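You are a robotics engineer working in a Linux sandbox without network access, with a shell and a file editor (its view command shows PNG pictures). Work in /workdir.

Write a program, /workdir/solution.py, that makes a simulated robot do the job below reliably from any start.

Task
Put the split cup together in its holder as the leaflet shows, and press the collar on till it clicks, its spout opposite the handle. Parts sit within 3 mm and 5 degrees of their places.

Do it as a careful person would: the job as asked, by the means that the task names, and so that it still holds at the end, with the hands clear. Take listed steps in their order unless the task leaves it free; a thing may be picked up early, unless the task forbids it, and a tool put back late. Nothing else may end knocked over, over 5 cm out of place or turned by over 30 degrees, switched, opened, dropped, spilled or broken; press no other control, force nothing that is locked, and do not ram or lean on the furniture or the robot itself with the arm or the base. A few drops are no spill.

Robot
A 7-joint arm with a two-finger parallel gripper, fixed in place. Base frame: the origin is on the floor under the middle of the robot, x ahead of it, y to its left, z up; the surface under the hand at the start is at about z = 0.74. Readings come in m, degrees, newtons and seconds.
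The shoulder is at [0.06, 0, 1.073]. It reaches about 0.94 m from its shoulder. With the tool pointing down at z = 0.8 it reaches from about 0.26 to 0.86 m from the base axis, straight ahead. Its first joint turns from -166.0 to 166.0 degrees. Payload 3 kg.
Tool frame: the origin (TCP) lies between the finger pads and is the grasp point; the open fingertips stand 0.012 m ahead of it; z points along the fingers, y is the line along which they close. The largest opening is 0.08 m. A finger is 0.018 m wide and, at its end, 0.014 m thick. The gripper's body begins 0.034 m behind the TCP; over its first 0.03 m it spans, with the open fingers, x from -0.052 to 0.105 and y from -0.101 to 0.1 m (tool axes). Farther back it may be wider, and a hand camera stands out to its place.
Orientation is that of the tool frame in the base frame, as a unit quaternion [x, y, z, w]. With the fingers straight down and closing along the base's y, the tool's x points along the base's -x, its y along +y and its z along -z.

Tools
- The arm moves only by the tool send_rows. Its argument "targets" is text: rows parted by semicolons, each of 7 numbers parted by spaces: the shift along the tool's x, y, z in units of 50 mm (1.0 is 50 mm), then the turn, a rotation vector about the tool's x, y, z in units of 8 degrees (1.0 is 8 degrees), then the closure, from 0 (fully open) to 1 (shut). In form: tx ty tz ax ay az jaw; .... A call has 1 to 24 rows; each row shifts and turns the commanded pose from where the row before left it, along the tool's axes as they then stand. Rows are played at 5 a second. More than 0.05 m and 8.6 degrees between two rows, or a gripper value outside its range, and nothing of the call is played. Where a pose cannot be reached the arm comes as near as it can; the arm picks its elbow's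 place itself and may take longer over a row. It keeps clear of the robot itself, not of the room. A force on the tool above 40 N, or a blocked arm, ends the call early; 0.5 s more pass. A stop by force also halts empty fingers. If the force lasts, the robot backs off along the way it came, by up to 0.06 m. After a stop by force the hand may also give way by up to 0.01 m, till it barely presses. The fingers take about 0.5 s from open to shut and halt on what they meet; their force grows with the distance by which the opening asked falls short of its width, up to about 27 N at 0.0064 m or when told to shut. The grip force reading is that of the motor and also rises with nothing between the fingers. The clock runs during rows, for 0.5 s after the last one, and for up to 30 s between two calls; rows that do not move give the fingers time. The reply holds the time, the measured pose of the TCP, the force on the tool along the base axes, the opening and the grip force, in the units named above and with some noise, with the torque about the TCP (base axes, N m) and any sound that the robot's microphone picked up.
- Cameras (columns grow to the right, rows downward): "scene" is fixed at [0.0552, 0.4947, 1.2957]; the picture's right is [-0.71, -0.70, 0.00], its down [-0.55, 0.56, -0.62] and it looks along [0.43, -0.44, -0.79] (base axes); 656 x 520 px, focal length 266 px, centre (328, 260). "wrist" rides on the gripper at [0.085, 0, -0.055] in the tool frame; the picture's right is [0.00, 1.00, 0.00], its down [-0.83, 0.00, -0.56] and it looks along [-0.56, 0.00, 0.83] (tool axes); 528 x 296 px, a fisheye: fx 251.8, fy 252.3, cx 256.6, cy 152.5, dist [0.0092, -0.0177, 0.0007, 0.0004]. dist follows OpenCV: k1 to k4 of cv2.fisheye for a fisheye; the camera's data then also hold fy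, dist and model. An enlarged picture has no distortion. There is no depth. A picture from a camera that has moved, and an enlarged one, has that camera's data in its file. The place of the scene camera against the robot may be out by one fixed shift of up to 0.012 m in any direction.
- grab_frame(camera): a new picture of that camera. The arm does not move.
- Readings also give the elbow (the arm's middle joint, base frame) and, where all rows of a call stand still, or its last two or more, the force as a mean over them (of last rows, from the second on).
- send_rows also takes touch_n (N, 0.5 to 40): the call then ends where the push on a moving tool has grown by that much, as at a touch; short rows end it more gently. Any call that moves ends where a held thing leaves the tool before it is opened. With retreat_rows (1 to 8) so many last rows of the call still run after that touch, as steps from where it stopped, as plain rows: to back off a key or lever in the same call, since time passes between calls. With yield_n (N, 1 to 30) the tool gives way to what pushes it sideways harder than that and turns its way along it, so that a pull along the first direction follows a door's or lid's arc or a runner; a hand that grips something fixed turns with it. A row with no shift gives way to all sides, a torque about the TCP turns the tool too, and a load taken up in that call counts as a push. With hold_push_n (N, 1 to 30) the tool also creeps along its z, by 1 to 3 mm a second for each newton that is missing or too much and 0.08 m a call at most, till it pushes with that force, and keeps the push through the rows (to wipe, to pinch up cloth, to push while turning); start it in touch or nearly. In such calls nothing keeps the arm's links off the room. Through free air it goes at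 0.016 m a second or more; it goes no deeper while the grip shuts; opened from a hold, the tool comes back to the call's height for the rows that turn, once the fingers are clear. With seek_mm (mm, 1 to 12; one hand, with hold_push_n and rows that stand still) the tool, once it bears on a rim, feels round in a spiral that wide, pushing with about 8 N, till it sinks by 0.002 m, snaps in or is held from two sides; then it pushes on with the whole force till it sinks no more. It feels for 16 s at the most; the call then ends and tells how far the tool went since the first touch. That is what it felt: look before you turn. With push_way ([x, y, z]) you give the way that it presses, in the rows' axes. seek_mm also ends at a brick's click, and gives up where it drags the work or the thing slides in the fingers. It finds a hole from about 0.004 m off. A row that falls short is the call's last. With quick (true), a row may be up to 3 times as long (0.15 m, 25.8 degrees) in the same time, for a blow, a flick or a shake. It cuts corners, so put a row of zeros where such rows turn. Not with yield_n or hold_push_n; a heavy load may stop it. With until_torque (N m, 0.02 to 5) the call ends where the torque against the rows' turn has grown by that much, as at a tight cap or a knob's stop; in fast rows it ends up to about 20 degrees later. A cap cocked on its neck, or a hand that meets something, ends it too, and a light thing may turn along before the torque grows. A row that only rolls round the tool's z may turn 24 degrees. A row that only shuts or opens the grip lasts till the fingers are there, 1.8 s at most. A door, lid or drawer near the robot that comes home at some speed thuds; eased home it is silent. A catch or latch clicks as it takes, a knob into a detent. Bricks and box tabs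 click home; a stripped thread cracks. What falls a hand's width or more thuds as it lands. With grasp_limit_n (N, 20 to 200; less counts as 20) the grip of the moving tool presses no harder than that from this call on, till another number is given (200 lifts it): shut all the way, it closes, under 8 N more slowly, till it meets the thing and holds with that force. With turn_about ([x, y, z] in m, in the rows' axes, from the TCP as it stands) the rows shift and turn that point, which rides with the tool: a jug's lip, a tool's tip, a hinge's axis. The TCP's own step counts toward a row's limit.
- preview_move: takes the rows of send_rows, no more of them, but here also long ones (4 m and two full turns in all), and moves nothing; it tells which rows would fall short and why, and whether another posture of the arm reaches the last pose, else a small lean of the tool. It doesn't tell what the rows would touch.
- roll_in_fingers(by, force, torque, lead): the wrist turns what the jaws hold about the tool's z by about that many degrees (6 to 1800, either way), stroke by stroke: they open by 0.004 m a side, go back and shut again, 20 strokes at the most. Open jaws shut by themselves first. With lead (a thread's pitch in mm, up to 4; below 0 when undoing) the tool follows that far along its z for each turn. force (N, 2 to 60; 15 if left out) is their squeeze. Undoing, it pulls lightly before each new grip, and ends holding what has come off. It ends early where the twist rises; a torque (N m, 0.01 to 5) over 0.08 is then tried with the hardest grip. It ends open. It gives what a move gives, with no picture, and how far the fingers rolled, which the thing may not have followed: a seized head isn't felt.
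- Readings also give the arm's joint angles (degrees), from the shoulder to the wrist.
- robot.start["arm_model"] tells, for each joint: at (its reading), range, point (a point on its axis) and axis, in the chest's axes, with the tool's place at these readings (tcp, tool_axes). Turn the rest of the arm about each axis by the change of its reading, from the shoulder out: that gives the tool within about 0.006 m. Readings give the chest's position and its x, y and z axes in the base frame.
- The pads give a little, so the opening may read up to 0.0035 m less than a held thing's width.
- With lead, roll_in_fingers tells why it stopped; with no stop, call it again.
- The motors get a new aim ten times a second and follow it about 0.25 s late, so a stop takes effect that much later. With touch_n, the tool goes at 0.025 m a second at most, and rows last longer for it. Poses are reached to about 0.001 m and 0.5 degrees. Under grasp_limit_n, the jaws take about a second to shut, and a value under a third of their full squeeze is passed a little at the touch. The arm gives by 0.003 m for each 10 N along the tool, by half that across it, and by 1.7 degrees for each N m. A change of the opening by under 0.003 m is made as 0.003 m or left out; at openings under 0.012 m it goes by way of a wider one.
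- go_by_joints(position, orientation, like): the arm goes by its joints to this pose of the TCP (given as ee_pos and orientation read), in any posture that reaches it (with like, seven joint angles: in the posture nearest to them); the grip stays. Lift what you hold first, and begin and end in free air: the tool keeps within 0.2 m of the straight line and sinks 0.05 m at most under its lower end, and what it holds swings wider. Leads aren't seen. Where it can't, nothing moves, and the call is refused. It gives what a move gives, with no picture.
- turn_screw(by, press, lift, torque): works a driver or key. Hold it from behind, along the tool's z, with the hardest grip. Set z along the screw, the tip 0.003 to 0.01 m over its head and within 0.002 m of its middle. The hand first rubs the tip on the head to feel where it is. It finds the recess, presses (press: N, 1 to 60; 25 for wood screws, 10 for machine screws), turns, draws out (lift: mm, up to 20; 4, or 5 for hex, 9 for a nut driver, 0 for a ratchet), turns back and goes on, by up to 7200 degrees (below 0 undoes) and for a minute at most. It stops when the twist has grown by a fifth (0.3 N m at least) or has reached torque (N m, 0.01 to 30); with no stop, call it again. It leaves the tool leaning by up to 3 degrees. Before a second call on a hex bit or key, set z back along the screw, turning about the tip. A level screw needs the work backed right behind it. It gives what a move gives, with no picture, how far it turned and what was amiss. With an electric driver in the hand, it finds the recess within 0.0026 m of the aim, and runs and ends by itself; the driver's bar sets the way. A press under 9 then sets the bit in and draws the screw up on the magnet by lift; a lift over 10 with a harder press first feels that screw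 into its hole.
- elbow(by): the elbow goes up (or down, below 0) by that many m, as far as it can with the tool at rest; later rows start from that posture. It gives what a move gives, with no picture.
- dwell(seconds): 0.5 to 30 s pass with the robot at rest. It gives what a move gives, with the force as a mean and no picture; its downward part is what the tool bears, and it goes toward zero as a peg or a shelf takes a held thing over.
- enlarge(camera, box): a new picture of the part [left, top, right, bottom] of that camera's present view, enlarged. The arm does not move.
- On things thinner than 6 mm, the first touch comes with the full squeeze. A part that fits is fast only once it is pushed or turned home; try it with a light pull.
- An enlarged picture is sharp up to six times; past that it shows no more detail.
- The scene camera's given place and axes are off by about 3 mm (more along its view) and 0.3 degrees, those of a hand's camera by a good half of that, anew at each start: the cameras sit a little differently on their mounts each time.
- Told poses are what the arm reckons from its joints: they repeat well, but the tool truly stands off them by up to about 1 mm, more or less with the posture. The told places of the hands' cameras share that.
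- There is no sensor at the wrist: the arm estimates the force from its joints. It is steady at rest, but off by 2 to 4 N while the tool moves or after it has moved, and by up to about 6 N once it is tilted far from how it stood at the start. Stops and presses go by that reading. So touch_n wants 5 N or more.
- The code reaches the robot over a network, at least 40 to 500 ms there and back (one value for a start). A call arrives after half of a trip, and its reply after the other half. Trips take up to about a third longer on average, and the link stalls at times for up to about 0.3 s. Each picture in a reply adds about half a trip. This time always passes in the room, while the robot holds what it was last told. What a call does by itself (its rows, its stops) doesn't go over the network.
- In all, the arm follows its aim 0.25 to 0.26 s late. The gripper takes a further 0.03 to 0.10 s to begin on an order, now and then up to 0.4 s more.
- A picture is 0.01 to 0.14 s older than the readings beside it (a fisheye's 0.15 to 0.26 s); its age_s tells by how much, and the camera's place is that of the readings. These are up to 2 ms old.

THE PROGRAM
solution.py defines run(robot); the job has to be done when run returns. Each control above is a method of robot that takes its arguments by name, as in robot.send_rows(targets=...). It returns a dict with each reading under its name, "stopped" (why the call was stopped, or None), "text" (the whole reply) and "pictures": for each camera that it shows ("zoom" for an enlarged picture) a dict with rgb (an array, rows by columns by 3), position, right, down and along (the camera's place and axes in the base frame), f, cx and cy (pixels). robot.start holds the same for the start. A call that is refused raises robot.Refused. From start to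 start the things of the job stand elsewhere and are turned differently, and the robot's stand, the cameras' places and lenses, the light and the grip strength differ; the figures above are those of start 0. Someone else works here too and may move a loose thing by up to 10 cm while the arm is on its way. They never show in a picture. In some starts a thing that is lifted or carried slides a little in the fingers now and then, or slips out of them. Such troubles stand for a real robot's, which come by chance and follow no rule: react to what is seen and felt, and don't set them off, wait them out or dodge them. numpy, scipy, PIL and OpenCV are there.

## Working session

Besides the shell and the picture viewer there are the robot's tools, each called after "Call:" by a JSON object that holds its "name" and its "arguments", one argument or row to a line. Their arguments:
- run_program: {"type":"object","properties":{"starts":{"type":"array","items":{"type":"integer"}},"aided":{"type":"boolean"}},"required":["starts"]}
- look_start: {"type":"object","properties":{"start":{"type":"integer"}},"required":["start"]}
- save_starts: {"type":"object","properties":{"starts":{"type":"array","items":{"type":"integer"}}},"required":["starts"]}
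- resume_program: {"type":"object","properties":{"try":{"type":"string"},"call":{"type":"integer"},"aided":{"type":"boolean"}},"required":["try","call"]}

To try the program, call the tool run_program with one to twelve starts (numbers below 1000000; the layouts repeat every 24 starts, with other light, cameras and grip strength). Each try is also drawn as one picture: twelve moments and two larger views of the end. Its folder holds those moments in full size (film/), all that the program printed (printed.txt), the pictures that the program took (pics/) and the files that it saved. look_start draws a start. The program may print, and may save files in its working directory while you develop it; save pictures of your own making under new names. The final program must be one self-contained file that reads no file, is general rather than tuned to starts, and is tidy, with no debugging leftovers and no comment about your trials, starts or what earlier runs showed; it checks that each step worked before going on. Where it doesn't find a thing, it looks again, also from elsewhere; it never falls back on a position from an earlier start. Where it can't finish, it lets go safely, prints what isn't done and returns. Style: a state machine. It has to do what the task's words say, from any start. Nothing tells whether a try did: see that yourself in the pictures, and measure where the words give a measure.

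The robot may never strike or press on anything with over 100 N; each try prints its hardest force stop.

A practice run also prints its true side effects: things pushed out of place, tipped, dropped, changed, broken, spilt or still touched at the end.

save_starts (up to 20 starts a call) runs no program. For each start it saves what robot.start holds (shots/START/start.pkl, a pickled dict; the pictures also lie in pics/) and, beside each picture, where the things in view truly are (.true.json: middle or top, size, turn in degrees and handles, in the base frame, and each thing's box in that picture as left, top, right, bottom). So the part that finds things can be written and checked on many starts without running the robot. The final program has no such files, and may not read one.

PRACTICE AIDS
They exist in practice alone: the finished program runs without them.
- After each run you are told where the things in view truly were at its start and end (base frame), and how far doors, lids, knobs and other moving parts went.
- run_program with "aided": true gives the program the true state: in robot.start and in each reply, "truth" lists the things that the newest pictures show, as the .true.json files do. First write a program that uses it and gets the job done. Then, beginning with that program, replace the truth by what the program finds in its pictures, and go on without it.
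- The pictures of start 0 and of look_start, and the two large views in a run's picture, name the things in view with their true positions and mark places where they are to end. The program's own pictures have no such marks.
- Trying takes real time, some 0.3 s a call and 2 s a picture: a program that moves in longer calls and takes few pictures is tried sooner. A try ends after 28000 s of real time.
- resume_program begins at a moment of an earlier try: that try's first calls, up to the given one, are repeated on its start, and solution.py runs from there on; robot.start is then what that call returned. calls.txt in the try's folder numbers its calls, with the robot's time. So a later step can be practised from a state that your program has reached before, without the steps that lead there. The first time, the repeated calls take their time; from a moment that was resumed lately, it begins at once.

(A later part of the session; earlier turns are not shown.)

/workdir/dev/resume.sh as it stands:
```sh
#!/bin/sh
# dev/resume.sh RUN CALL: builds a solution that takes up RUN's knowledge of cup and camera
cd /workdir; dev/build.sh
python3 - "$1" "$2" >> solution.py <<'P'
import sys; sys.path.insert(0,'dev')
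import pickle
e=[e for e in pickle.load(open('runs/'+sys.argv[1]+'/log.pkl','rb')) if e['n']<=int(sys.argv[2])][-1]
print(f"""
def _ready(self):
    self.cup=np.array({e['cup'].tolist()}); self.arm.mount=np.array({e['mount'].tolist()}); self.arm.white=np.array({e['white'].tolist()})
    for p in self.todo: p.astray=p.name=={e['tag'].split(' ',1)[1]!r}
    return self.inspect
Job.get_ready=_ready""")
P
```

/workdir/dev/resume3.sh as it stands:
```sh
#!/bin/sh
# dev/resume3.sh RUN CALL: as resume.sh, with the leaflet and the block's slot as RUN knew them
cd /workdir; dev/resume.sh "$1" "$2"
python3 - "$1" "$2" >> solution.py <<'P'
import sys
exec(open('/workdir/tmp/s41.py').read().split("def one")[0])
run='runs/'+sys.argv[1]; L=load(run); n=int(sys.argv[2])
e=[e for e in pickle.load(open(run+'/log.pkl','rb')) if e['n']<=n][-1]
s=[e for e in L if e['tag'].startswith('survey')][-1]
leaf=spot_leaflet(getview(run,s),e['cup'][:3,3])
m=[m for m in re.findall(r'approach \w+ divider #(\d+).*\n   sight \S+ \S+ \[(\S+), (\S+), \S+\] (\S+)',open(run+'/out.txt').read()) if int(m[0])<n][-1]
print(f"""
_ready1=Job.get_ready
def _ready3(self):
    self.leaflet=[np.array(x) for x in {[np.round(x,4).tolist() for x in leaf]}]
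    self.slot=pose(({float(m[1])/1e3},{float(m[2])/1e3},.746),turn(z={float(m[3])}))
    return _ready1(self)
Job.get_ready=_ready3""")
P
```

Call:
{"name": "resume_program", "arguments": {
  "try": "121_start68",
  "call": 35
}}

```text
start 68: the program ran to its end; ended at 1421 s after 677 calls; force stops 0; side effects: none; picture: runs/124_start68/film.png
truly, at the start (base frame, m): short divider middle [-0.006, 0.709, 0.775], turned 6.0 degrees; medium divider middle [0.005, 0.613, 0.775], turned 6.0 degrees; long divider middle [-0.01, 0.741, 0.775], turned 6.0 degrees; medium divider middle [-0.003, 0.677, 0.775], turned 6.0 degrees; short divider middle [0.001, 0.645, 0.775], turned 6.0 degrees; slide-in handle middle [0.183, 0.516, 0.756], turned 23.0 degrees; spout collar middle [0.323, 0.69, 0.752], turned 166.0 degrees; pouring strainer middle [-0.245, 0.527, 0.757], turned 0.0 degrees; slotted block middle [-0.003, 0.677, 0.751], turned 6.0 degrees
truly, at the end (base frame, m): short divider middle [0.001, 0.614, 0.775], turned 9.0 degrees; medium divider middle [0.218, 0.632, 0.793], turned 28.0 degrees; long divider middle [0.188, 0.652, 0.823], turned 44.0 degrees; medium divider middle [0.202, 0.662, 0.793], turned 28.0 degrees; short divider middle [0.012, 0.551, 0.775], turned 9.0 degrees; slide-in handle middle [0.183, 0.516, 0.756], turned 23.0 degrees; spout collar middle [0.323, 0.69, 0.752], turned 166.0 degrees; split cup body middle [0.206, 0.645, 0.791], turned -152.0 degrees; slotted block middle [0.005, 0.584, 0.751], turned 9.0 degrees; split cup leaflet middle [0.172, 0.963, 0.873], turned 14.0 degrees
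Not done: long divider, short divider, short divider, handle, collar END t1421 calls 677
```

```bash
cd /workdir && dev/resume3.sh 121_start63 32 | cut -c1-200
```

```text
1933 solution.py
```

Call:
{"name": "resume_program", "arguments": {
  "try": "121_start63",
  "call": 32
}}

```text
start 63: the program ran to its end; ended at 850 s after 350 calls; force stops 0; side effects: none; picture: runs/125_start63/film.png
truly, at the start (base frame, m): short divider middle [0.532, 0.595, 0.775], turned -8.0 degrees; medium divider middle [0.52, 0.5, 0.775], turned -8.0 degrees; long divider middle [0.536, 0.627, 0.775], turned -8.0 degrees; medium divider middle [0.528, 0.564, 0.775], turned -8.0 degrees; short divider middle [0.524, 0.532, 0.775], turned -8.0 degrees; slide-in handle middle [0.705, 0.483, 0.756], turned 159.0 degrees; spout collar middle [0.682, 0.2, 0.752], turned -39.0 degrees
truly, at the end (base frame, m): short divider middle [0.655, 0.435, 0.779], turned 136.0 degrees; medium divider middle [0.643, 0.424, 0.779], turned 136.0 degrees; long divider middle [0.631, 0.412, 0.779], turned -44.0 degrees; medium divider middle [0.619, 0.4, 0.779], turned 136.0 degrees; short divider middle [0.608, 0.387, 0.779], turned 136.0 degrees; slide-in handle middle [0.686, 0.358, 0.782], turned -44.0 degrees; spout collar middle [0.628, 0.415, 0.812], turned -45.0 degrees; split cup body middle [0.634, 0.409, 0.777], turned -44.0 degrees; split cup leaflet middle [0.829, 0.571, 0.873], turned -43.0 degrees; slotted block middle [0.521, 0.566, 0.751], turned -11.0 degrees
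Done: the dividers and the handle are in their seats, and the collar has clicked. END t850 calls 350
```

```bash
cd /workdir && dev/resume3.sh 118_start24 81 | cut -c1-200
```

```text
1933 solution.py
```

Call:
{"name": "resume_program", "arguments": {
  "try": "118_start24",
  "call": 81
}}

```text
start 24: the program ran to its end; ended at 511 s after 209 calls; force stops 0; side effects: none; picture: runs/126_start24/film.png
truly, at the start (base frame, m): short divider middle [0.355, 0.499, 0.775], turned -53.0 degrees; medium divider middle [0.279, 0.44, 0.775], turned -53.0 degrees; long divider middle [0.381, 0.518, 0.775], turned -53.0 degrees; medium divider middle [0.33, 0.479, 0.775], turned -53.0 degrees; short divider middle [0.304, 0.46, 0.775], turned -53.0 degrees; slide-in handle middle [0.503, 0.245, 0.756], turned -30.0 degrees; spout collar middle [0.593, 0.287, 0.752], turned -47.0 degrees; split cup body middle [0.457, 0.373, 0.777], turned -45.0 degrees
truly, at the end (base frame, m): short divider middle [0.43, 0.353, 0.779], turned -46.0 degrees; medium divider middle [0.467, 0.387, 0.779], turned -45.0 degrees; long divider middle [0.455, 0.376, 0.779], turned -45.0 degrees; medium divider middle [0.442, 0.365, 0.779], turned 135.0 degrees; short divider middle [0.479, 0.4, 0.779], turned -46.0 degrees; slide-in handle middle [0.509, 0.322, 0.782], turned -45.0 degrees; spout collar middle [0.452, 0.379, 0.812], turned -45.0 degrees; split cup body middle [0.457, 0.373, 0.777], turned -45.0 degrees; slotted block middle [0.328, 0.48, 0.751], turned -53.0 degrees; split cup leaflet middle [0.648, 0.547, 0.873], turned -39.0 degrees
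Done: the dividers and the handle are in their seats, and the collar has clicked. END t511 calls 209
```

```bash
cd /workdir && cut -c1-200 runs/124_start68/out.txt | head -150
```

```text
inspect long divider #0 t0
   cup [155.3, 687.2] -0.14 mount [-2.9, 0.1, 2.5]
find long divider #2 t54
search long divider #2 t54
   sight t67 n23 [65.0, 726.0, 752.0] 90.0 0.84
size_up long divider #10 t68
   plan [20.0, 10.0, 29.0] w 0.058 tilt 23.0 goal [167.0, 675.0, 810.0]
drag long divider #11 t68
   touch [0.6, 0.4, -22.6] [1.4, 1.3, 1.5]
   OFF [0.6, -2.5, 3.7, 0.2, 0.1, 0.1] [77.2, 20.1, 10.7, 128.1, -6.5, 32.2, 92.8]
search long divider #17 t110
   sight t68 n158 [59.0, 718.0, 752.0] -84.0 0.66
size_up long divider #26 t125
   plan [20.0, 10.0, 29.0] w 0.058 tilt 22.0 goal [167.0, 675.0, 810.0]
drag long divider #27 t125
find medium divider #27 t125
   sight t1 n91 [4.0, 613.0, 783.0] 6.0 0.88
approach medium divider #29 t149
   sight t0 n90 [2.0, 614.0, 777.0] 6.0 0.86
   grip [0.0, 0.0, 40.0] 180.0 lean 0.0
grasp medium divider #31 t153
pinch medium divider #33 t159
   hold [-0.7, 0.0, 0.6, 0.0, -0.1, 0.0] w 0.0025 sup 0.82 ov 30.6
lift medium divider #35 t160
   hold [-0.7, -0.0, 0.6, -0.0, -0.1, -0.0] w 0.0025 sup 0.91 ov 30.6
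align medium divider #38 t163
   hold [-0.6, 0.0, -0.2, 0.0, -0.1, -0.0] w 0.0025 sup 0.9 ov 29.8
insert medium divider #42 t169 Q [48.2, 51.4, 45.2, 85.1, -39.3, 60.2, -77.1]
   mouth [-0.2, 0.0, 2.3]  [-0.1, -0.2, 0.3]
   mouth [-0.1, 0.2, -26.8]  [-0.1, -0.2, 0.3]
inspect medium divider #48 t179
   cup [155.0, 686.2] 0.18 mount [-2.9, 0.1, 2.5]
find long divider #51 t181 Q [40.8, 45.6, 47.8, 95.4, -39.1, 56.9, -77.3]
search long divider #51 t181 Q [40.8, 45.6, 47.8, 95.4, -39.1, 56.9, -77.3]
   sight t69 n159 [60.0, 718.0, 752.0] -84.0 0.67
size_up long divider #59 t196 Q [48.0, 54.9, 56.0, 84.3, -47.7, 66.7, -77.4]
   plan [20.0, 10.0, 29.0] w 0.058 tilt 21.0 goal [167.0, 674.0, 810.0]
drag long divider #60 t196 Q [48.0, 54.9, 56.0, 84.3, -47.7, 66.7, -77.4]
   touch [-1.2, -1.0, -17.2] [-0.1, 0.9, 2.4]
   OFF [-0.2, 2.8, 3.7, 0.0, -0.1, 0.1] [22.5, 33.8, 61.2, 131.7, -48.0, 40.9, -61.1]
search long divider #65 t231 Q [22.5, 33.8, 61.2, 131.7, -48.0, 40.9, -61.1]
   sight t71 n19 [58.0, 717.0, 751.0] 97.0 0.76
size_up long divider #74 t247 Q [46.0, 57.9, 60.2, 83.7, -51.9, 69.1, -76.1]
   plan [20.0, 10.0, 29.0] w 0.058 tilt 19.0 goal [167.0, 674.0, 810.0]
drag long divider #75 t247 Q [46.0, 57.9, 60.2, 83.7, -51.9, 69.1, -76.1]
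find medium divider #75 t247 Q [46.0, 57.9, 60.2, 83.7, -51.9, 69.1, -76.1]
   sight t0 n90 [-5.0, 678.0, 783.0] 6.0 0.85
approach medium divider #78 t273
   sight t1 n91 [-7.0, 676.0, 776.0] 7.0 0.84
   grip [0.0, 0.0, 40.0] 180.0 lean 0.0
grasp medium divider #80 t276
pinch medium divider #82 t282
   hold [-1.8, 0.0, -0.5, 0.0, 0.1, 0.0] w 0.0025 sup 0.87 ov 29.5
lift medium divider #84 t283
   hold [-1.8, -0.0, -0.5, -0.0, 0.1, 0.0] w 0.0025 sup 0.93 ov 29.5
align medium divider #87 t286
   hold [-1.8, 0.0, -1.4, 0.0, 0.1, -0.0] w 0.0025 sup 0.96 ov 28.6
insert medium divider #91 t293
   mouth [-0.1, 0.2, 2.6]  [-0.0, 0.1, 0.3]
   mouth [0.0, 0.6, -28.1]  [-0.1, -0.3, -0.2]
inspect medium divider #97 t302
   cup [156.0, 687.1] -0.0 mount [-2.9, 0.1, 2.5]
find long divider #100 t304
search long divider #100 t304
   sight t71 n20 [58.0, 717.0, 752.0] 96.0 0.69
size_up long divider #108 t319
   plan [20.0, 10.0, 29.0] w 0.058 tilt 20.0 goal [168.0, 675.0, 810.0]
drag long divider #109 t319
   touch [-1.3, -0.7, -15.9] [1.7, -0.3, 2.4]
   OFF [0.1, 2.3, 4.1, -0.5, -0.0, -0.1] [43.8, 26.3, 42.0, 127.6, -29.8, 36.3, -72.6]
search long divider #114 t354
   sight t72 n162 [57.0, 716.0, 752.0] -81.0 0.76
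size_up long divider #123 t369 Q [50.0, 51.7, 51.9, 85.7, -43.3, 64.2, -79.5]
   plan [-20.0, 10.0, 29.0] w 0.058 tilt 18.0 goal [168.0, 675.0, 810.0]
drag long divider #124 t369 Q [50.0, 51.7, 51.9, 85.7, -43.3, 64.2, -79.5]
   touch [-0.5, -1.0, -7.0] [1.0, -0.6, 2.0]
   OFF [-0.9, 0.9, 3.0, -0.1, 0.5, -0.2] [31.2, 34.8, 54.8, 124.8, -43.7, 42.2, -64.1]
search long divider #129 t405 Q [31.2, 34.8, 54.8, 124.8, -43.7, 42.2, -64.1]
   sight t85 n5 [55.0, 716.0, 744.0] 99.0 0.84
size_up long divider #138 t420 Q [45.4, 56.3, 59.9, 86.1, -51.0, 67.8, -75.9]
   plan [20.0, 10.0, 29.0] w 0.058 tilt 0.0 goal [168.0, 675.0, 810.0]
drag long divider #139 t420 Q [45.4, 56.3, 59.9, 86.1, -51.0, 67.8, -75.9]
   touch [-1.0, -1.3, -5.4] [0.6, -0.2, 1.8]
search long divider #145 t457
   sight t90 n180 [44.0, 777.0, 742.0] -82.0 0.88
size_up long divider #154 t472 Q [58.2, 63.9, 55.4, 64.9, -50.2, 74.2, -81.6]
   plan [0.0, 10.0, 29.0] w 0.058 tilt 0.0 goal [168.0, 675.0, 810.0]
salvage long divider #155 t472 Q [58.2, 63.9, 55.4, 64.9, -50.2, 74.2, -81.6]
   touch [-0.6, -0.7, -4.4] [0.7, -1.0, 1.3]
set_down long divider #161 t493
scoop long divider #169 t506
stand_up long divider #176 t518 Q [20.9, 56.0, 55.6, 112.8, -19.2, 19.1, 29.1]
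   touch [-0.3, 0.4, -1.3] [0.7, -0.6, 1.5]
pinch long divider #181 t528
   hold [-0.2, 0.0, 0.4, -0.0, -0.2, -0.0] w 0.0025 sup 0.79 ov 30.4
lift long divider #183 t529
   hold [-0.2, -0.0, 0.5, -0.0, -0.2, -0.0] w 0.0025 sup 0.77 ov 30.5
align long divider #186 t532
   hold [-0.2, 0.0, -0.8, 0.0, -0.1, -0.0] w 0.0025 sup 0.76 ov 29.2
insert long divider #189 t536
   mouth [0.1, 0.8, 2.6]  [0.1, 0.2, 0.0]
   mouth [0.3, -0.2, 2.6]  [0.1, -0.3, -0.1]
   mouth [0.4, 1.0, -1.6] touch [0.1, -0.3, -0.1]
align long divider #195 t545
   hold [-0.2, 0.0, -0.8, 0.0, -0.1, -0.0] w 0.0025 sup 0.77 ov 29.2
insert long divider #199 t547
   mouth [-0.2, -0.1, 2.4]  [0.1, 0.1, 0.0]
   mouth [0.0, 0.6, -1.5] touch [0.1, 0.1, -0.1]
align long divider #203 t554
   hold [-0.2, 0.0, -0.8, 0.0, -0.1, -0.0] w 0.0025 sup 0.75 ov 29.2
insert long divider #209 t557
   mouth [0.8, 0.4, 2.3]  [-0.1, -0.0, -0.1]
   mouth [0.7, 1.0, -1.7] touch [-0.1, -0.1, -0.1]
align long divider #213 t564
   hold [-0.2, 0.0, -0.9, 0.0, -0.1, -0.0] w 0.0025 sup 0.7 ov 29.1
insert long divider #217 t566
   mouth [-0.7, 0.0, 2.4]  [0.5, -0.1, -0.1]
   mouth [-1.0, 0.9, -1.8] touch [0.1, 0.2, -0.1]
align long divider #221 t572
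   hold [-0.2, 0.0, -0.9, 0.0, -0.1, -0.0] w 0.0025 sup 0.76 ov 29.1
insert long divider #225 t574
   mouth [0.2, 0.0, 3.2]  [-0.2, -0.2, 0.3]
   mouth [-0.0, 0.5, 2.9]  [-0.2, 0.1, -0.2]
   mouth [-0.4, 0.8, -1.8] touch [-0.2, 0.1, -0.2]
align long divider #231 t583
   hold [-0.2, 0.0, -0.7, 0.0, -0.1, -0.0] w 0.0025 sup 0.73 ov 29.3
insert long divider #237 t586
   mouth [-0.1, -0.8, 2.7]  [0.1, -0.1, 0.0]
   mouth [-0.3, 0.3, -1.8] touch [0.1, -0.0, 0.0]
put_back long divider #241 t593
find long divider #248 t607
search long divider #248 t607
   sight t1 n91 [187.0, 656.0, 837.0] 44.0 0.77
size_up long divider #257 t620
   plan [0.0, 0.0, 57.0] w 0.003 tilt 1.0 goal [321.0, 545.0, 741.0]
salvage long divider #258 t620
set_down long divider #264 t644 Q [37.4, 46.7, 50.8, 96.5, -42.3, 58.5, -121.3]
search long divider #273 t664
   sight t90 n1 [331.0, 541.0, 742.0] 62.0 0.93
size_up long divider #282 t679 Q [10.6, 34.5, 55.7, 114.7, -37.0, 50.6, -78.3]
   plan [0.0, 10.0, 29.0] w 0.058 tilt 0.0 goal [168.0, 675.0, 810.0]
salvage long divider #283 t679 Q [10.6, 34.5, 55.7, 114.7, -37.0, 50.6, -78.3]
   touch [-0.4, -0.0, -4.5] [0.9, 0.0, 0.5]
set_down long divider #289 t701
scoop long divider #297 t714
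stand_up long divider #305 t732 Q [10.9, 74.3, 67.8, 109.0, -56.8, 30.5, -127.7]
   touch [0.9, -0.2, -0.6] [1.4, 0.2, 1.8]
pinch long divider #310 t742
   hold [0.9, -0.0, -0.0, -0.0, 0.0, 0.0] w 0.0025 sup 0.74 ov 30.0
lift long divider #312 t743
```

View /workdir/runs/124_start68/film.png

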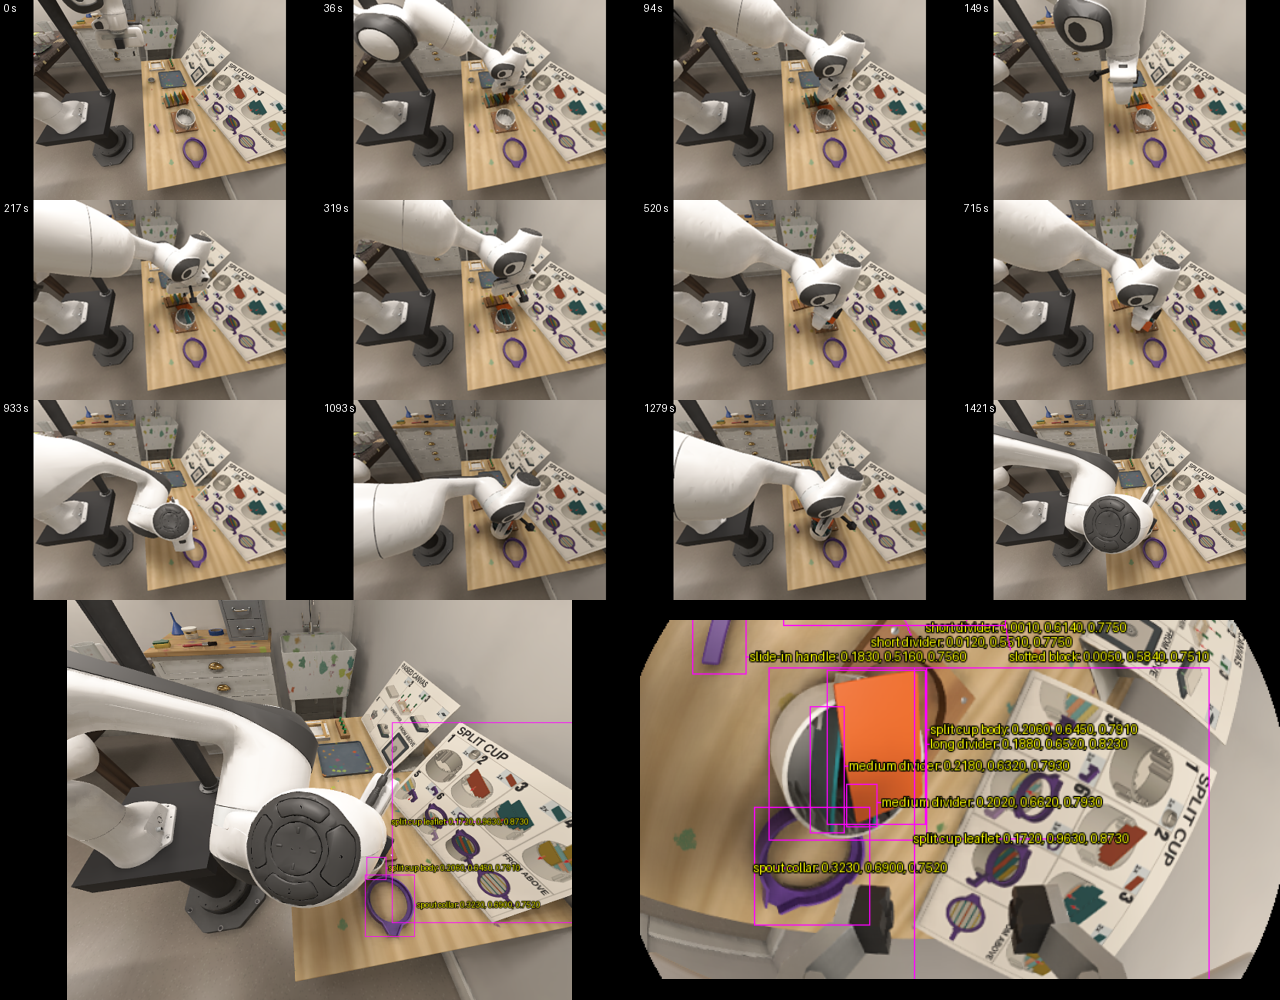

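```bash
cd /workdir && cat src/f_job.py | sed -n 1,420p
```

```text
# ---------------------------------------------------------------- choosing and measuring a hold

CARRY_GAP = 35 * MM
TOUCH_N = 10
HARDEST_PRESS_N = 33
LEAST_SUPPORT = 0.45
GRIP_ERRORS = [np.array([x, 0, 0]) * MM for x in (-7, -3, 3, 7)]
SLIDES = [np.array([0, 0, z]) * MM for z in (2, 8, 14, 20, 26)]


def hand_boxes(opening):
    """Boxes around the hand, each by two corners in the tool's frame."""
    gap = opening / 2 / MM
    fingers = [((-10, -gap - 15, -99), (10, gap + 15, 12)), ((-11, -gap - 30, -99), (11, gap + 30, -14))]
    body = [((-25, -101, -99), (25, 101, -34)), ((-33, -101, -99), (33, 101, -56)), ((-52, -22, -99), (0, 22, -38))]
    camera = [((70, -22, -99), (105, 22, -42)), ((0, -15, -99), (105, 15, -60))]
    return np.array(fingers + body + camera) * MM


def finger_room(opening):
    """Points that the fingertips take up, in the tool's frame."""
    gap = opening / 2 / MM
    return np.vstack(both_sides(box((-8, 0, 8), (gap + 2, gap + 8, gap + 13), (-8, 0, 8))))


def clearance(tool, opening, points):
    """How far the hand stays from points; below 0 it meets them."""
    local = place(inverse(tool), points)
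    return min(np.maximum(low - local, local - high).max(1).min() for low, high in hand_boxes(opening))


def above_table(tool, opening):
    """How far the hand's lowest corner stays above the table."""
    return tool[2, 3] + (hand_boxes(opening) * tool[2, :3]).min(1).sum(1).min() - TABLE_Z


class Surroundings:
    """What lies around a stray part.

    Obstacles are points that the hand has to avoid, kerbs are boxes with their poses that the part can't be
    drawn through, and the first of the views is from high above.
    """

    def __init__(self, obstacles, kerbs, views, stray, cup):
        def cover(solids, frame):
            return grown(views[0].draw(solids, frame)[0], 3)

        self.obstacles, self.kerbs, self.views = obstacles, kerbs, views
        self.middle, self.cup = stray.middle, cup[:3, 3]
        self.free = np.maximum(views[0].likeness(BARE_WOOD), cover(stray.rest.shape, stray.pose))
        self.known = np.max([self.free, cover(CUP_BODY, cup), *(cover(*kerb) for kerb in kerbs)], 0)

    def table_share(self, mask, points):
        """How much of the table under some points a mask of the first view covers."""
        pixels = self.views[0].project(points * (1, 1, 0) + TABLE_Z * UP)
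        return (sample(mask, pixels) * self.views[0].shows(pixels)).mean()

    def clutter(self, points):
        """How much of the table under some points isn't bare, the stray part aside."""
        return 1 - self.table_share(self.free, points)

    def crowding(self, tool, opening):
        """How much of the fingers' place no view shows as free air, with bare table behind it."""
        points = place(tool, finger_room(opening))
        sights = [(view, view.project(points)) for view in self.views]
        seen = [sample(view.likeness(BARE_WOOD), pixels) * view.shows(pixels) for view, pixels in sights]
        return 1 - np.max(seen, 0).mean()

    def room(self, plan):
        """How far the hand stays from known things and from the table, at both ends of a plan."""
        tools, opening = (plan.take, shifted(plan.put, 3 * MM * UP)), plan.grip.opening
        return min(min(clearance(tool, opening, self.obstacles), above_table(tool, opening)) for tool in tools)

    def hindrance(self, spot):
        """What speaks against a spot of the table for taking a part up there."""
        around = spot + [far * heading(way) for far in (0.02, 0.045, 0.06, 0.075) for way in range(0, 360, 15)]
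        tall = self.obstacles[self.obstacles[:, 2] > BLOCK_Z + 0.015]
        too_far = max(0.03 - spare_reach(downward(spot, 0)), 0)
        too_near = max(0.4 - length((spot - SHOULDER)[:2]), 0)
        too_tight = max(0.115 - np.hypot(*(tall - spot).T[:2]).min(), 0)
        return self.clutter(around) + 30 * too_far + 5 * too_near + 10 * too_tight

    def bare_spot(self):
        """A spot near the cup where a part can be set down and taken anew."""
        spots = [self.cup + far * heading(way) - 0.05 * UP for far in (0.18, 0.23) for way in range(0, 360, 10)]
        return min(spots, key=self.hindrance)

    def leeway(self, tool, shift):
        """How far the shut hand stays from known things all along a shift."""
        return min(clearance(shifted(tool, shift * share), 0, self.obstacles) for share in (0, 0.25, 0.5, 1))

    def shove(self, face, by):
        """How far a part, given by points on it, would run into things or ride on the loose block during a shift."""
        way = face + np.linspace(0, by, 12)[:, None]
        clear = np.array([self.table_share(self.known, points) for points in way])
        depths = [length(by) * np.maximum.accumulate(clear < clear[0] - 0.05).mean() / 2]
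        for solids, frame in self.kerbs:
            local, low, high = place(inverse(frame), way), solids[0].min(0), solids[0].max(0)
            within, over = (high - abs(local))[..., :2].min(-1), local[..., 2] - high[2]
            inside = within.clip(0) * (local[..., 2] > low[2] - 8 * MM) * (over < -2 * MM)
            depths.append(inside.max() - inside[0].max())
            if solids is BLOCK_SHAPE:
                # The block may come along by friction alone, and then the part never gets off it.
                riding = ((within > -4 * MM) & (abs(over - 4 * MM) < 8 * MM)).any(1)
                depths.append(length(by) * (riding.mean() + riding[0]) / 2)
        return sum(depths)

    def way_out(self, face, plans, tight_spots, failed):
        """For drawing a part, given by points on it, to where a plan has room: the shut hand's pose, and the shift."""
        takes = {plan.take.round(4).tobytes(): plan for plan in plans if tilt_of(plan.take) < 25}.values()

        def hardship(plan, by):
            tool, opening = shifted(plan.take, by), plan.grip.opening
            return (strain(tool) + 10 * self.clutter(place(tool, finger_room(opening)))
                    + 400 * max(0.01 - clearance(tool, opening, self.obstacles), 0))

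        def way_cost(by):
            end, shove = self.middle + by, self.shove(face, by)
            tightness = sum(max(0.1 - length(end - spot), 0) for spot in tight_spots)
            return (self.hindrance(end) + min((hardship(plan, by) for plan in takes), default=0) + 20 * tightness
                    + 0.5 * length(by) + 60 * shove + 1000 * max(shove - 0.012, 0))

        def tool_cost(tool):
            return (max(strain(tool), strain(shifted(tool, shift))) + 400 * max(0.01 - self.leeway(tool, shift), 0)
                    + 40 * length(tool[:3, 3] - self.middle) + 250 * tool[2, 3] + tilt_of(tool) / 20
                    + 4 * self.clutter(place(tool, finger_room(0)))
                    + sum(length(change_between(tool, bad)) < 25 for bad in failed))

        shifts = [far * heading(way) for way in range(0, 360, 10) for far in np.arange(0.02, 0.19, 0.02)]
        shift = min(shifts, key=way_cost)
        tools = [advanced(downward(tip, yaw) @ pose(rotation=turn(y=lean)), -FINGERTIP)
                 for tip in 0.25 * self.middle + 0.75 * face[::2] for yaw in range(0, 360, 20) for lean in (0, 12)]
        return min(tools, key=tool_cost), shift


# ---------------------------------------------------------------- the job

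class Job:
    """The state machine. Each state is a method that does one step, checks it and returns the next state."""
    MOST_VISITS = 16
    LOOKOUTS = [(0, 0), (0, 0.17), (0, -0.17), (-0.15, 0), (0, 0.33), (0, -0.33)]
    # Azimuth, distance from the shoulder's axis, height and yaw: off the mast, over the shoulder and to the front.
    WAY_ROUND_MAST = [(130, 0.53, 1.1, 20), (150, 0.5, 1.2, 90), (170, 0.42, 1.28, 130), (175, 0.25, 1.32, 140),
                      (175, 0.08, 1.32, 130), (60, 0.15, 1.32, 80), (70, 0.45, 1.1, 70)]
    NUDGES = [(0, 0), (0, 0), (1, 0), (-1, 0), (0, 1), (0, -1), (0, 0), (2, 1), (-2, -1), (2, -1), (-2, 1), (0, 0)]

    def __init__(self, robot):
        self.arm = Arm(robot)
        self.todo, self.done = parts_in_order(), []
        self.hints = itertools.cycle(self.places_to_look(robot.start))
        self.cup = self.slot = self.around = self.sighting = self.plan = self.hold = None
        self.leaflet = []
        self.turn_to_next()

    def turn_to_next(self):
        """Forgets what concerned the last part."""
        self.arm.heard = ""
        self.home = False       # whether the part has been felt or heard to reach its seat
        self.too_far = False    # whether, from where it stands, the arm could only bring it there aslant
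        self.visits, self.failed_grips, self.false_sightings, self.tight_spots = Counter(), [], [], []

    @property
    def part(self):
        return self.todo[0]

    @property
    def elusive(self):
        """Whether the handle or the collar had better be moved first, as the usual grips fail or don't reach."""
        return (len(self.failed_grips) > 2 or self.too_far) and not isinstance(self.part, Divider)

    def run(self):
        state = self.get_ready
        while state:
            self.visits[state] += 1
            try:
                state = state() if self.visits[state] <= self.MOST_VISITS else self.give_up()
            except (Mishap, self.arm.robot.Refused):
                state = self.recover

    # -------- the cup

    @staticmethod
    def places_to_look(start):
        """Where the first pictures show the cup, then places all round the robot's front."""
        spots = [spot_cup(View(picture, white_of(picture))) for picture in start["pictures"].values()]
        ahead = azimuth(np.array(start["ee_pos"]))
        arc = [SHOULDER + 0.62 * heading(np.clip(ahead + by, -105, 105)) for by in (0, 35, -35, 70, -70)]
        return [spot for spot in spots if spot is not None] + arc

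    def overlook(self, spot, beyond=0.0, left=0.0):
        """Takes the camera high above a spot of the table, or a little off it."""
        spot = spot + beyond * heading(azimuth(spot)) + left * heading(azimuth(spot) + 90)
        self.arm.travel(at_height(downward(spot - 0.14 * heading(azimuth(spot)), azimuth(spot)), TABLE_Z + 0.28))
        if abs(self.arm.joints[2]) > 75:
            self.arm.unwind(self.arm.tool)

    def overview(self, beyond, left):
        """A view of the table around the cup, without the leaflet and the parts printed on it."""
        self.overlook(self.cup[:3, 3], beyond, left)
        return self.arm.look().without(self.leaflet, pose()) if self.leaflet else self.arm.look()

    def view_cup(self, yaw, back=0.0):
        """A close picture of the cup and of the place of its handle, looking along a yaw."""
        middle = self.cup[:3, 3]
        self.arm.travel(downward(middle + 0.085 * UP - 0.02 * heading(azimuth(middle)) - back * heading(yaw), yaw))
        solids = [*CUP_BODY, place(Handle.seat, np.vstack(HANDLE_SHAPE))] if back else CUP_BODY
        return self.arm.look(solids, self.cup, 0.022)

    def get_ready(self):
        """Frees the arm if it begins behind the mast of its stand."""
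        def station(side, distance, z, yaw):
            return at_height(downward(SHOULDER + distance * heading(side), yaw), z)

        if abs(azimuth(self.arm.tool[:3, 3])) < 90 or self.arm.can_go(station(40, 0.45, 1.05, 40)):
            return self.survey
        for waypoint in self.WAY_ROUND_MAST:
            with suppress(Mishap):
                self.arm.go(station(*waypoint))
        return self.get_ready

    def survey(self):
        """Looks for the cup from above the next likely place, and for the leaflet behind it."""
        self.overlook(next(self.hints))
        self.arm.unwind(self.arm.tool)
        spot = spot_cup(self.arm.look())
        if spot is None:
            return self.survey
        self.overlook(spot)
        self.arm.white = white_of(self.arm.picture())
        view = self.arm.look()
        spot = spot_cup(view)
        if spot is None:
            return self.survey
        self.cup, self.leaflet = pose(spot), spot_leaflet(view, spot)
        return self.gauge

    def gauge(self):
        """Measures the rim from three sides, which gives the cup's place and the camera's in the hand."""
        arm, views, turns, rims = self.arm, [], [], []
        for by in (0, -90, 90):
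            views.append(self.view_cup(azimuth(self.cup[:3, 3]) + by))
            rim, support = fit_rim(views[-1], fit_rim(views[-1], self.cup, 14, 3)[0], 4, 3)
            if support < 0.6:
                return self.survey
            self.cup = at_height(pose(rim[:3, 3]), RIM_Z)
            turns.append(arm.tool[:3, :3])
            rims.append(rim[:3, 3] - RIM_Z * UP)
        unknowns = np.vstack([np.c_[np.eye(3)[:, :2], -rotation] for rotation in turns])
        x, y, *offset = np.linalg.lstsq(unknowns, np.concatenate(rims), rcond=None)[0]
        if length(unknowns @ [x, y, *offset] - np.concatenate(rims)) > 3 * MM:
            return self.survey
        arm.mount = arm.mount + offset
        for view, rotation in zip(views, turns):
            view.origin = view.origin + rotation @ offset
        self.cup = pose((x, y, RIM_Z), turn(z=spot_slot(views, (x, y, RIM_Z))))
        return self.inspect

    def remeasure_cup(self, view):
        """The cup has a little play in its holder. Keeps what is known of it where it doesn't show well."""
        rim, support = fit_rim(view, self.cup, 2, 0.3)
        if support > 0.7:
            self.cup = pose((*rim[:2, 3], RIM_Z), self.cup[:3, :3])

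    def view_slot(self):
        """A close picture from the side of the handle's slot, on which the cup's yaw is measured anew as well."""
        view = self.view_cup(bearing(-self.cup[:3, 0]), back=0.025)
        if self.hold is not None:
            view = view.without(self.part.shape, self.arm.tool @ self.hold)
        if Collar().seating(view, self.cup) == MISSING:
            self.remeasure_cup(view)
            bare = Handle().seating(view, self.cup) == MISSING
            slot = view if bare else view.without(HANDLE_SHAPE, self.cup @ Handle.seat)
            turned, support = fit_slot(slot, self.cup, 5)
            self.cup = turned if support > 0.65 else self.cup
        return view

    def inspect(self):
        """Looks into the cup and turns to the first part that isn't in its seat."""
        view = self.view_slot()
        while self.todo:
            seating = self.part.seating(view, self.cup, self.home)
            if seating == MISSING:
                self.home = False
                return self.find
            if seating == ENTERED:
                if isinstance(self.part, Collar):
                    return self.press if self.visits[self.press] else self.check_spout
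                return self.search if self.visits[self.push_home] % 3 == 2 else self.push_home
            self.done.append(self.todo.pop(0))
            self.turn_to_next()
        return self.finish

    # -------- taking a part

    def apart(self, view):
        """A view without the one other part that has the colour of the handle or of the collar."""
        if isinstance(self.part, Collar):
            return view.without(HANDLE_SHAPE, self.cup @ Handle.seat)
        collar = Collar().sight(view) if isinstance(self.part, Handle) else None
        return view.without(COLLAR_SHAPE, collar.pose) if collar and collar.score > 0.6 else view

    def sight_part(self, view, expected=None):
        return self.part.sight(self.apart(view).without(CUP_BODY, self.cup), expected)

    def find(self):
        """Looks for the part from high above, from one place after another."""
        if self.part.astray or self.elusive:
            return self.search
        for beyond, left in self.LOOKOUTS:
            view = self.overview(beyond, left)
            for false in self.false_sightings[:-1]:
                view = view.without(false.rest.shape, false.pose)
            self.sighting = self.sight_part(view)
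            if self.sighting and self.sighting.score > 0.4:
                return self.approach
        self.false_sightings = []
        return self.search

    def obstacles(self):
        """Points on what stands in the hand's way: the cup, its holder, the parts fitted so far and the leaflet."""
        holder = [point for point in HOLDER_SHAPE[0] if length(point[:2]) > 53 * MM]
        fitted = [place(part.seat, part.marks()) for part in self.done]
        cup = np.vstack([*CUP_RIM, *SLOT_BLOCK, *holder, *fitted])
        return np.vstack([place(self.cup, cup), *self.leaflet])

    def drawbacks(self, plan):
        """What speaks against a plan, want of room aside."""
        take, put = plan.take, plan.put
        failures = sum(length(change_between(take, tool)) < 6 for tool in self.failed_grips)
        way = length(change_between(take, self.arm.tool))
        return strain(take) + strain(put) + plan.grip.drawback + 2 * failures + way / 300

    def reachable(self, plan):
        """Whether the arm, from its present posture, would get to both ends of a plan."""
        take, put = plan.tool, within_reach(plan.put)
        way = [self.arm.aim, take, at_height(take, HOVER_Z), at_height(put, HOVER_Z), put]
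        legs = [path_between(start, end, 1) for start, end in zip(way, way[1:])]
        return self.arm.can_go(*(step for leg in legs for step in reversed(leg[::-10])))

    def plans(self, stand, grips):
        """The plans for fitting the part; first the one that is easiest for the arm and has most room for the hand."""
        part, obstacles = self.part, self.obstacles()

        def cost(plan):
            room = clearance(plan.tool, plan.grip.opening, obstacles)
            return self.drawbacks(plan) + 400 * max(0.012 - room, 0) + 1000 * max(-room, 0)

        seat = self.cup @ part.seat
        return sorted((Plan(spun(stand, yaw), grip, seat) for grip in grips for yaw in part.alike), key=cost)

    def approach(self):
        """Hovers over the part and looks closely, till it is where the hand expects it."""
        arm, part, last = self.arm, self.part, self.sighting
        self.plan = first = self.plans(last.upright, part.grips)[0]
        arm.opening = first.grip.opening
        arm.travel(first.hover)
        self.sighting = self.sight_part(arm.look(part.shape, last.pose, 0.025), last.middle)
        if not self.sighting or self.sighting.score < 0.55:
            part.astray = len(self.false_sightings) == 2
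            self.false_sightings.append(last)
            self.failed_grips.append(first.take)
            return self.find
        if isinstance(part, Divider):
            self.slot = self.sighting.upright
        self.plan = self.plans(self.sighting.upright, part.grips)[0]
        self.too_far = tilt_of(within_reach(self.plan.put)) > 8 and not self.visits[self.set_down]
        if self.elusive:
            return self.search
        miss = change_between(first.hover, self.plan.hover)
        return self.approach if length(miss[:3]) > 12 or length(miss[3:]) > 12 else self.grasp

    def holding(self):
        """Whether the fingers stand as far apart as the part is wide."""
        return -3 * MM < self.arm.width - self.plan.grip.width < 1.3 * MM and self.arm.width > 0.8 * MM

    def let_go(self):
        """Opens the fingers and draws them back."""
        self.hold = None
        self.arm.set_opening(self.plan.grip.opening)
        self.arm.go(advanced(self.arm.aim, -0.03))
        self.arm.rise(HOVER_Z)

    def grasp(self):
        """Lowers the open fingers around the part, unless they touch something on the way."""
        arm, tool = self.arm, self.plan.tool
        arm.opening = self.plan.grip.opening
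        arm.go(advanced(tool, min(tool[2, 3] - HOVER_Z + 0.01, -0.03)))
        arm.go(tool, step=0.005, touch=TOUCH_N)
        return self.pinch if arm.tool[2, 3] < tool[2, 3] + 2.5 * MM else self.back_off

    def close_on_part(self):
        """Shuts the fingers. Tells whether they hold the part."""
        self.hold = self.plan.grip.squeezed(inverse(self.arm.tool) @ self.plan.stand)
        self.arm.set_opening(0)
        return self.holding()

    def pinch(self):
        """Shuts the fingers, and makes sure that they hold the part as planned."""
        part = self.part
        if not self.close_on_part() or self.measure_hold(part.grip_spread, part.grip_spread, GRIP_ERRORS) < 0.25:
            return self.back_off
        self.hold = self.plan.grip.squeezed(self.hold)
        part.astray = True
        return self.lift

    def back_off(self):
        """Leaves a grip that didn't work, so that another is tried."""
        self.failed_grips.append(self.plan.take)
        self.let_go()
        return self.find

    def measure_hold(self, spread, wider_spread, shifts):
        """Measures the part in the fingers, where it may be off by one of the shifts. Tells how well it showed."""
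        arm, part = self.arm, self.part
        corners = np.vstack(part.shape)
        view = arm.look([corners, corners - 0.025 * UP], arm.tool @ self.hold, 0.006)
        twisted = [part.fit_held(view, arm.tool @ spun(self.hold, yaw), spread, 2.5) for yaw in part.twists]
        slid = [part.fit_held(view, arm.tool @ shifted(self.hold, shift), wider_spread, 3) for shift in shifts]
```

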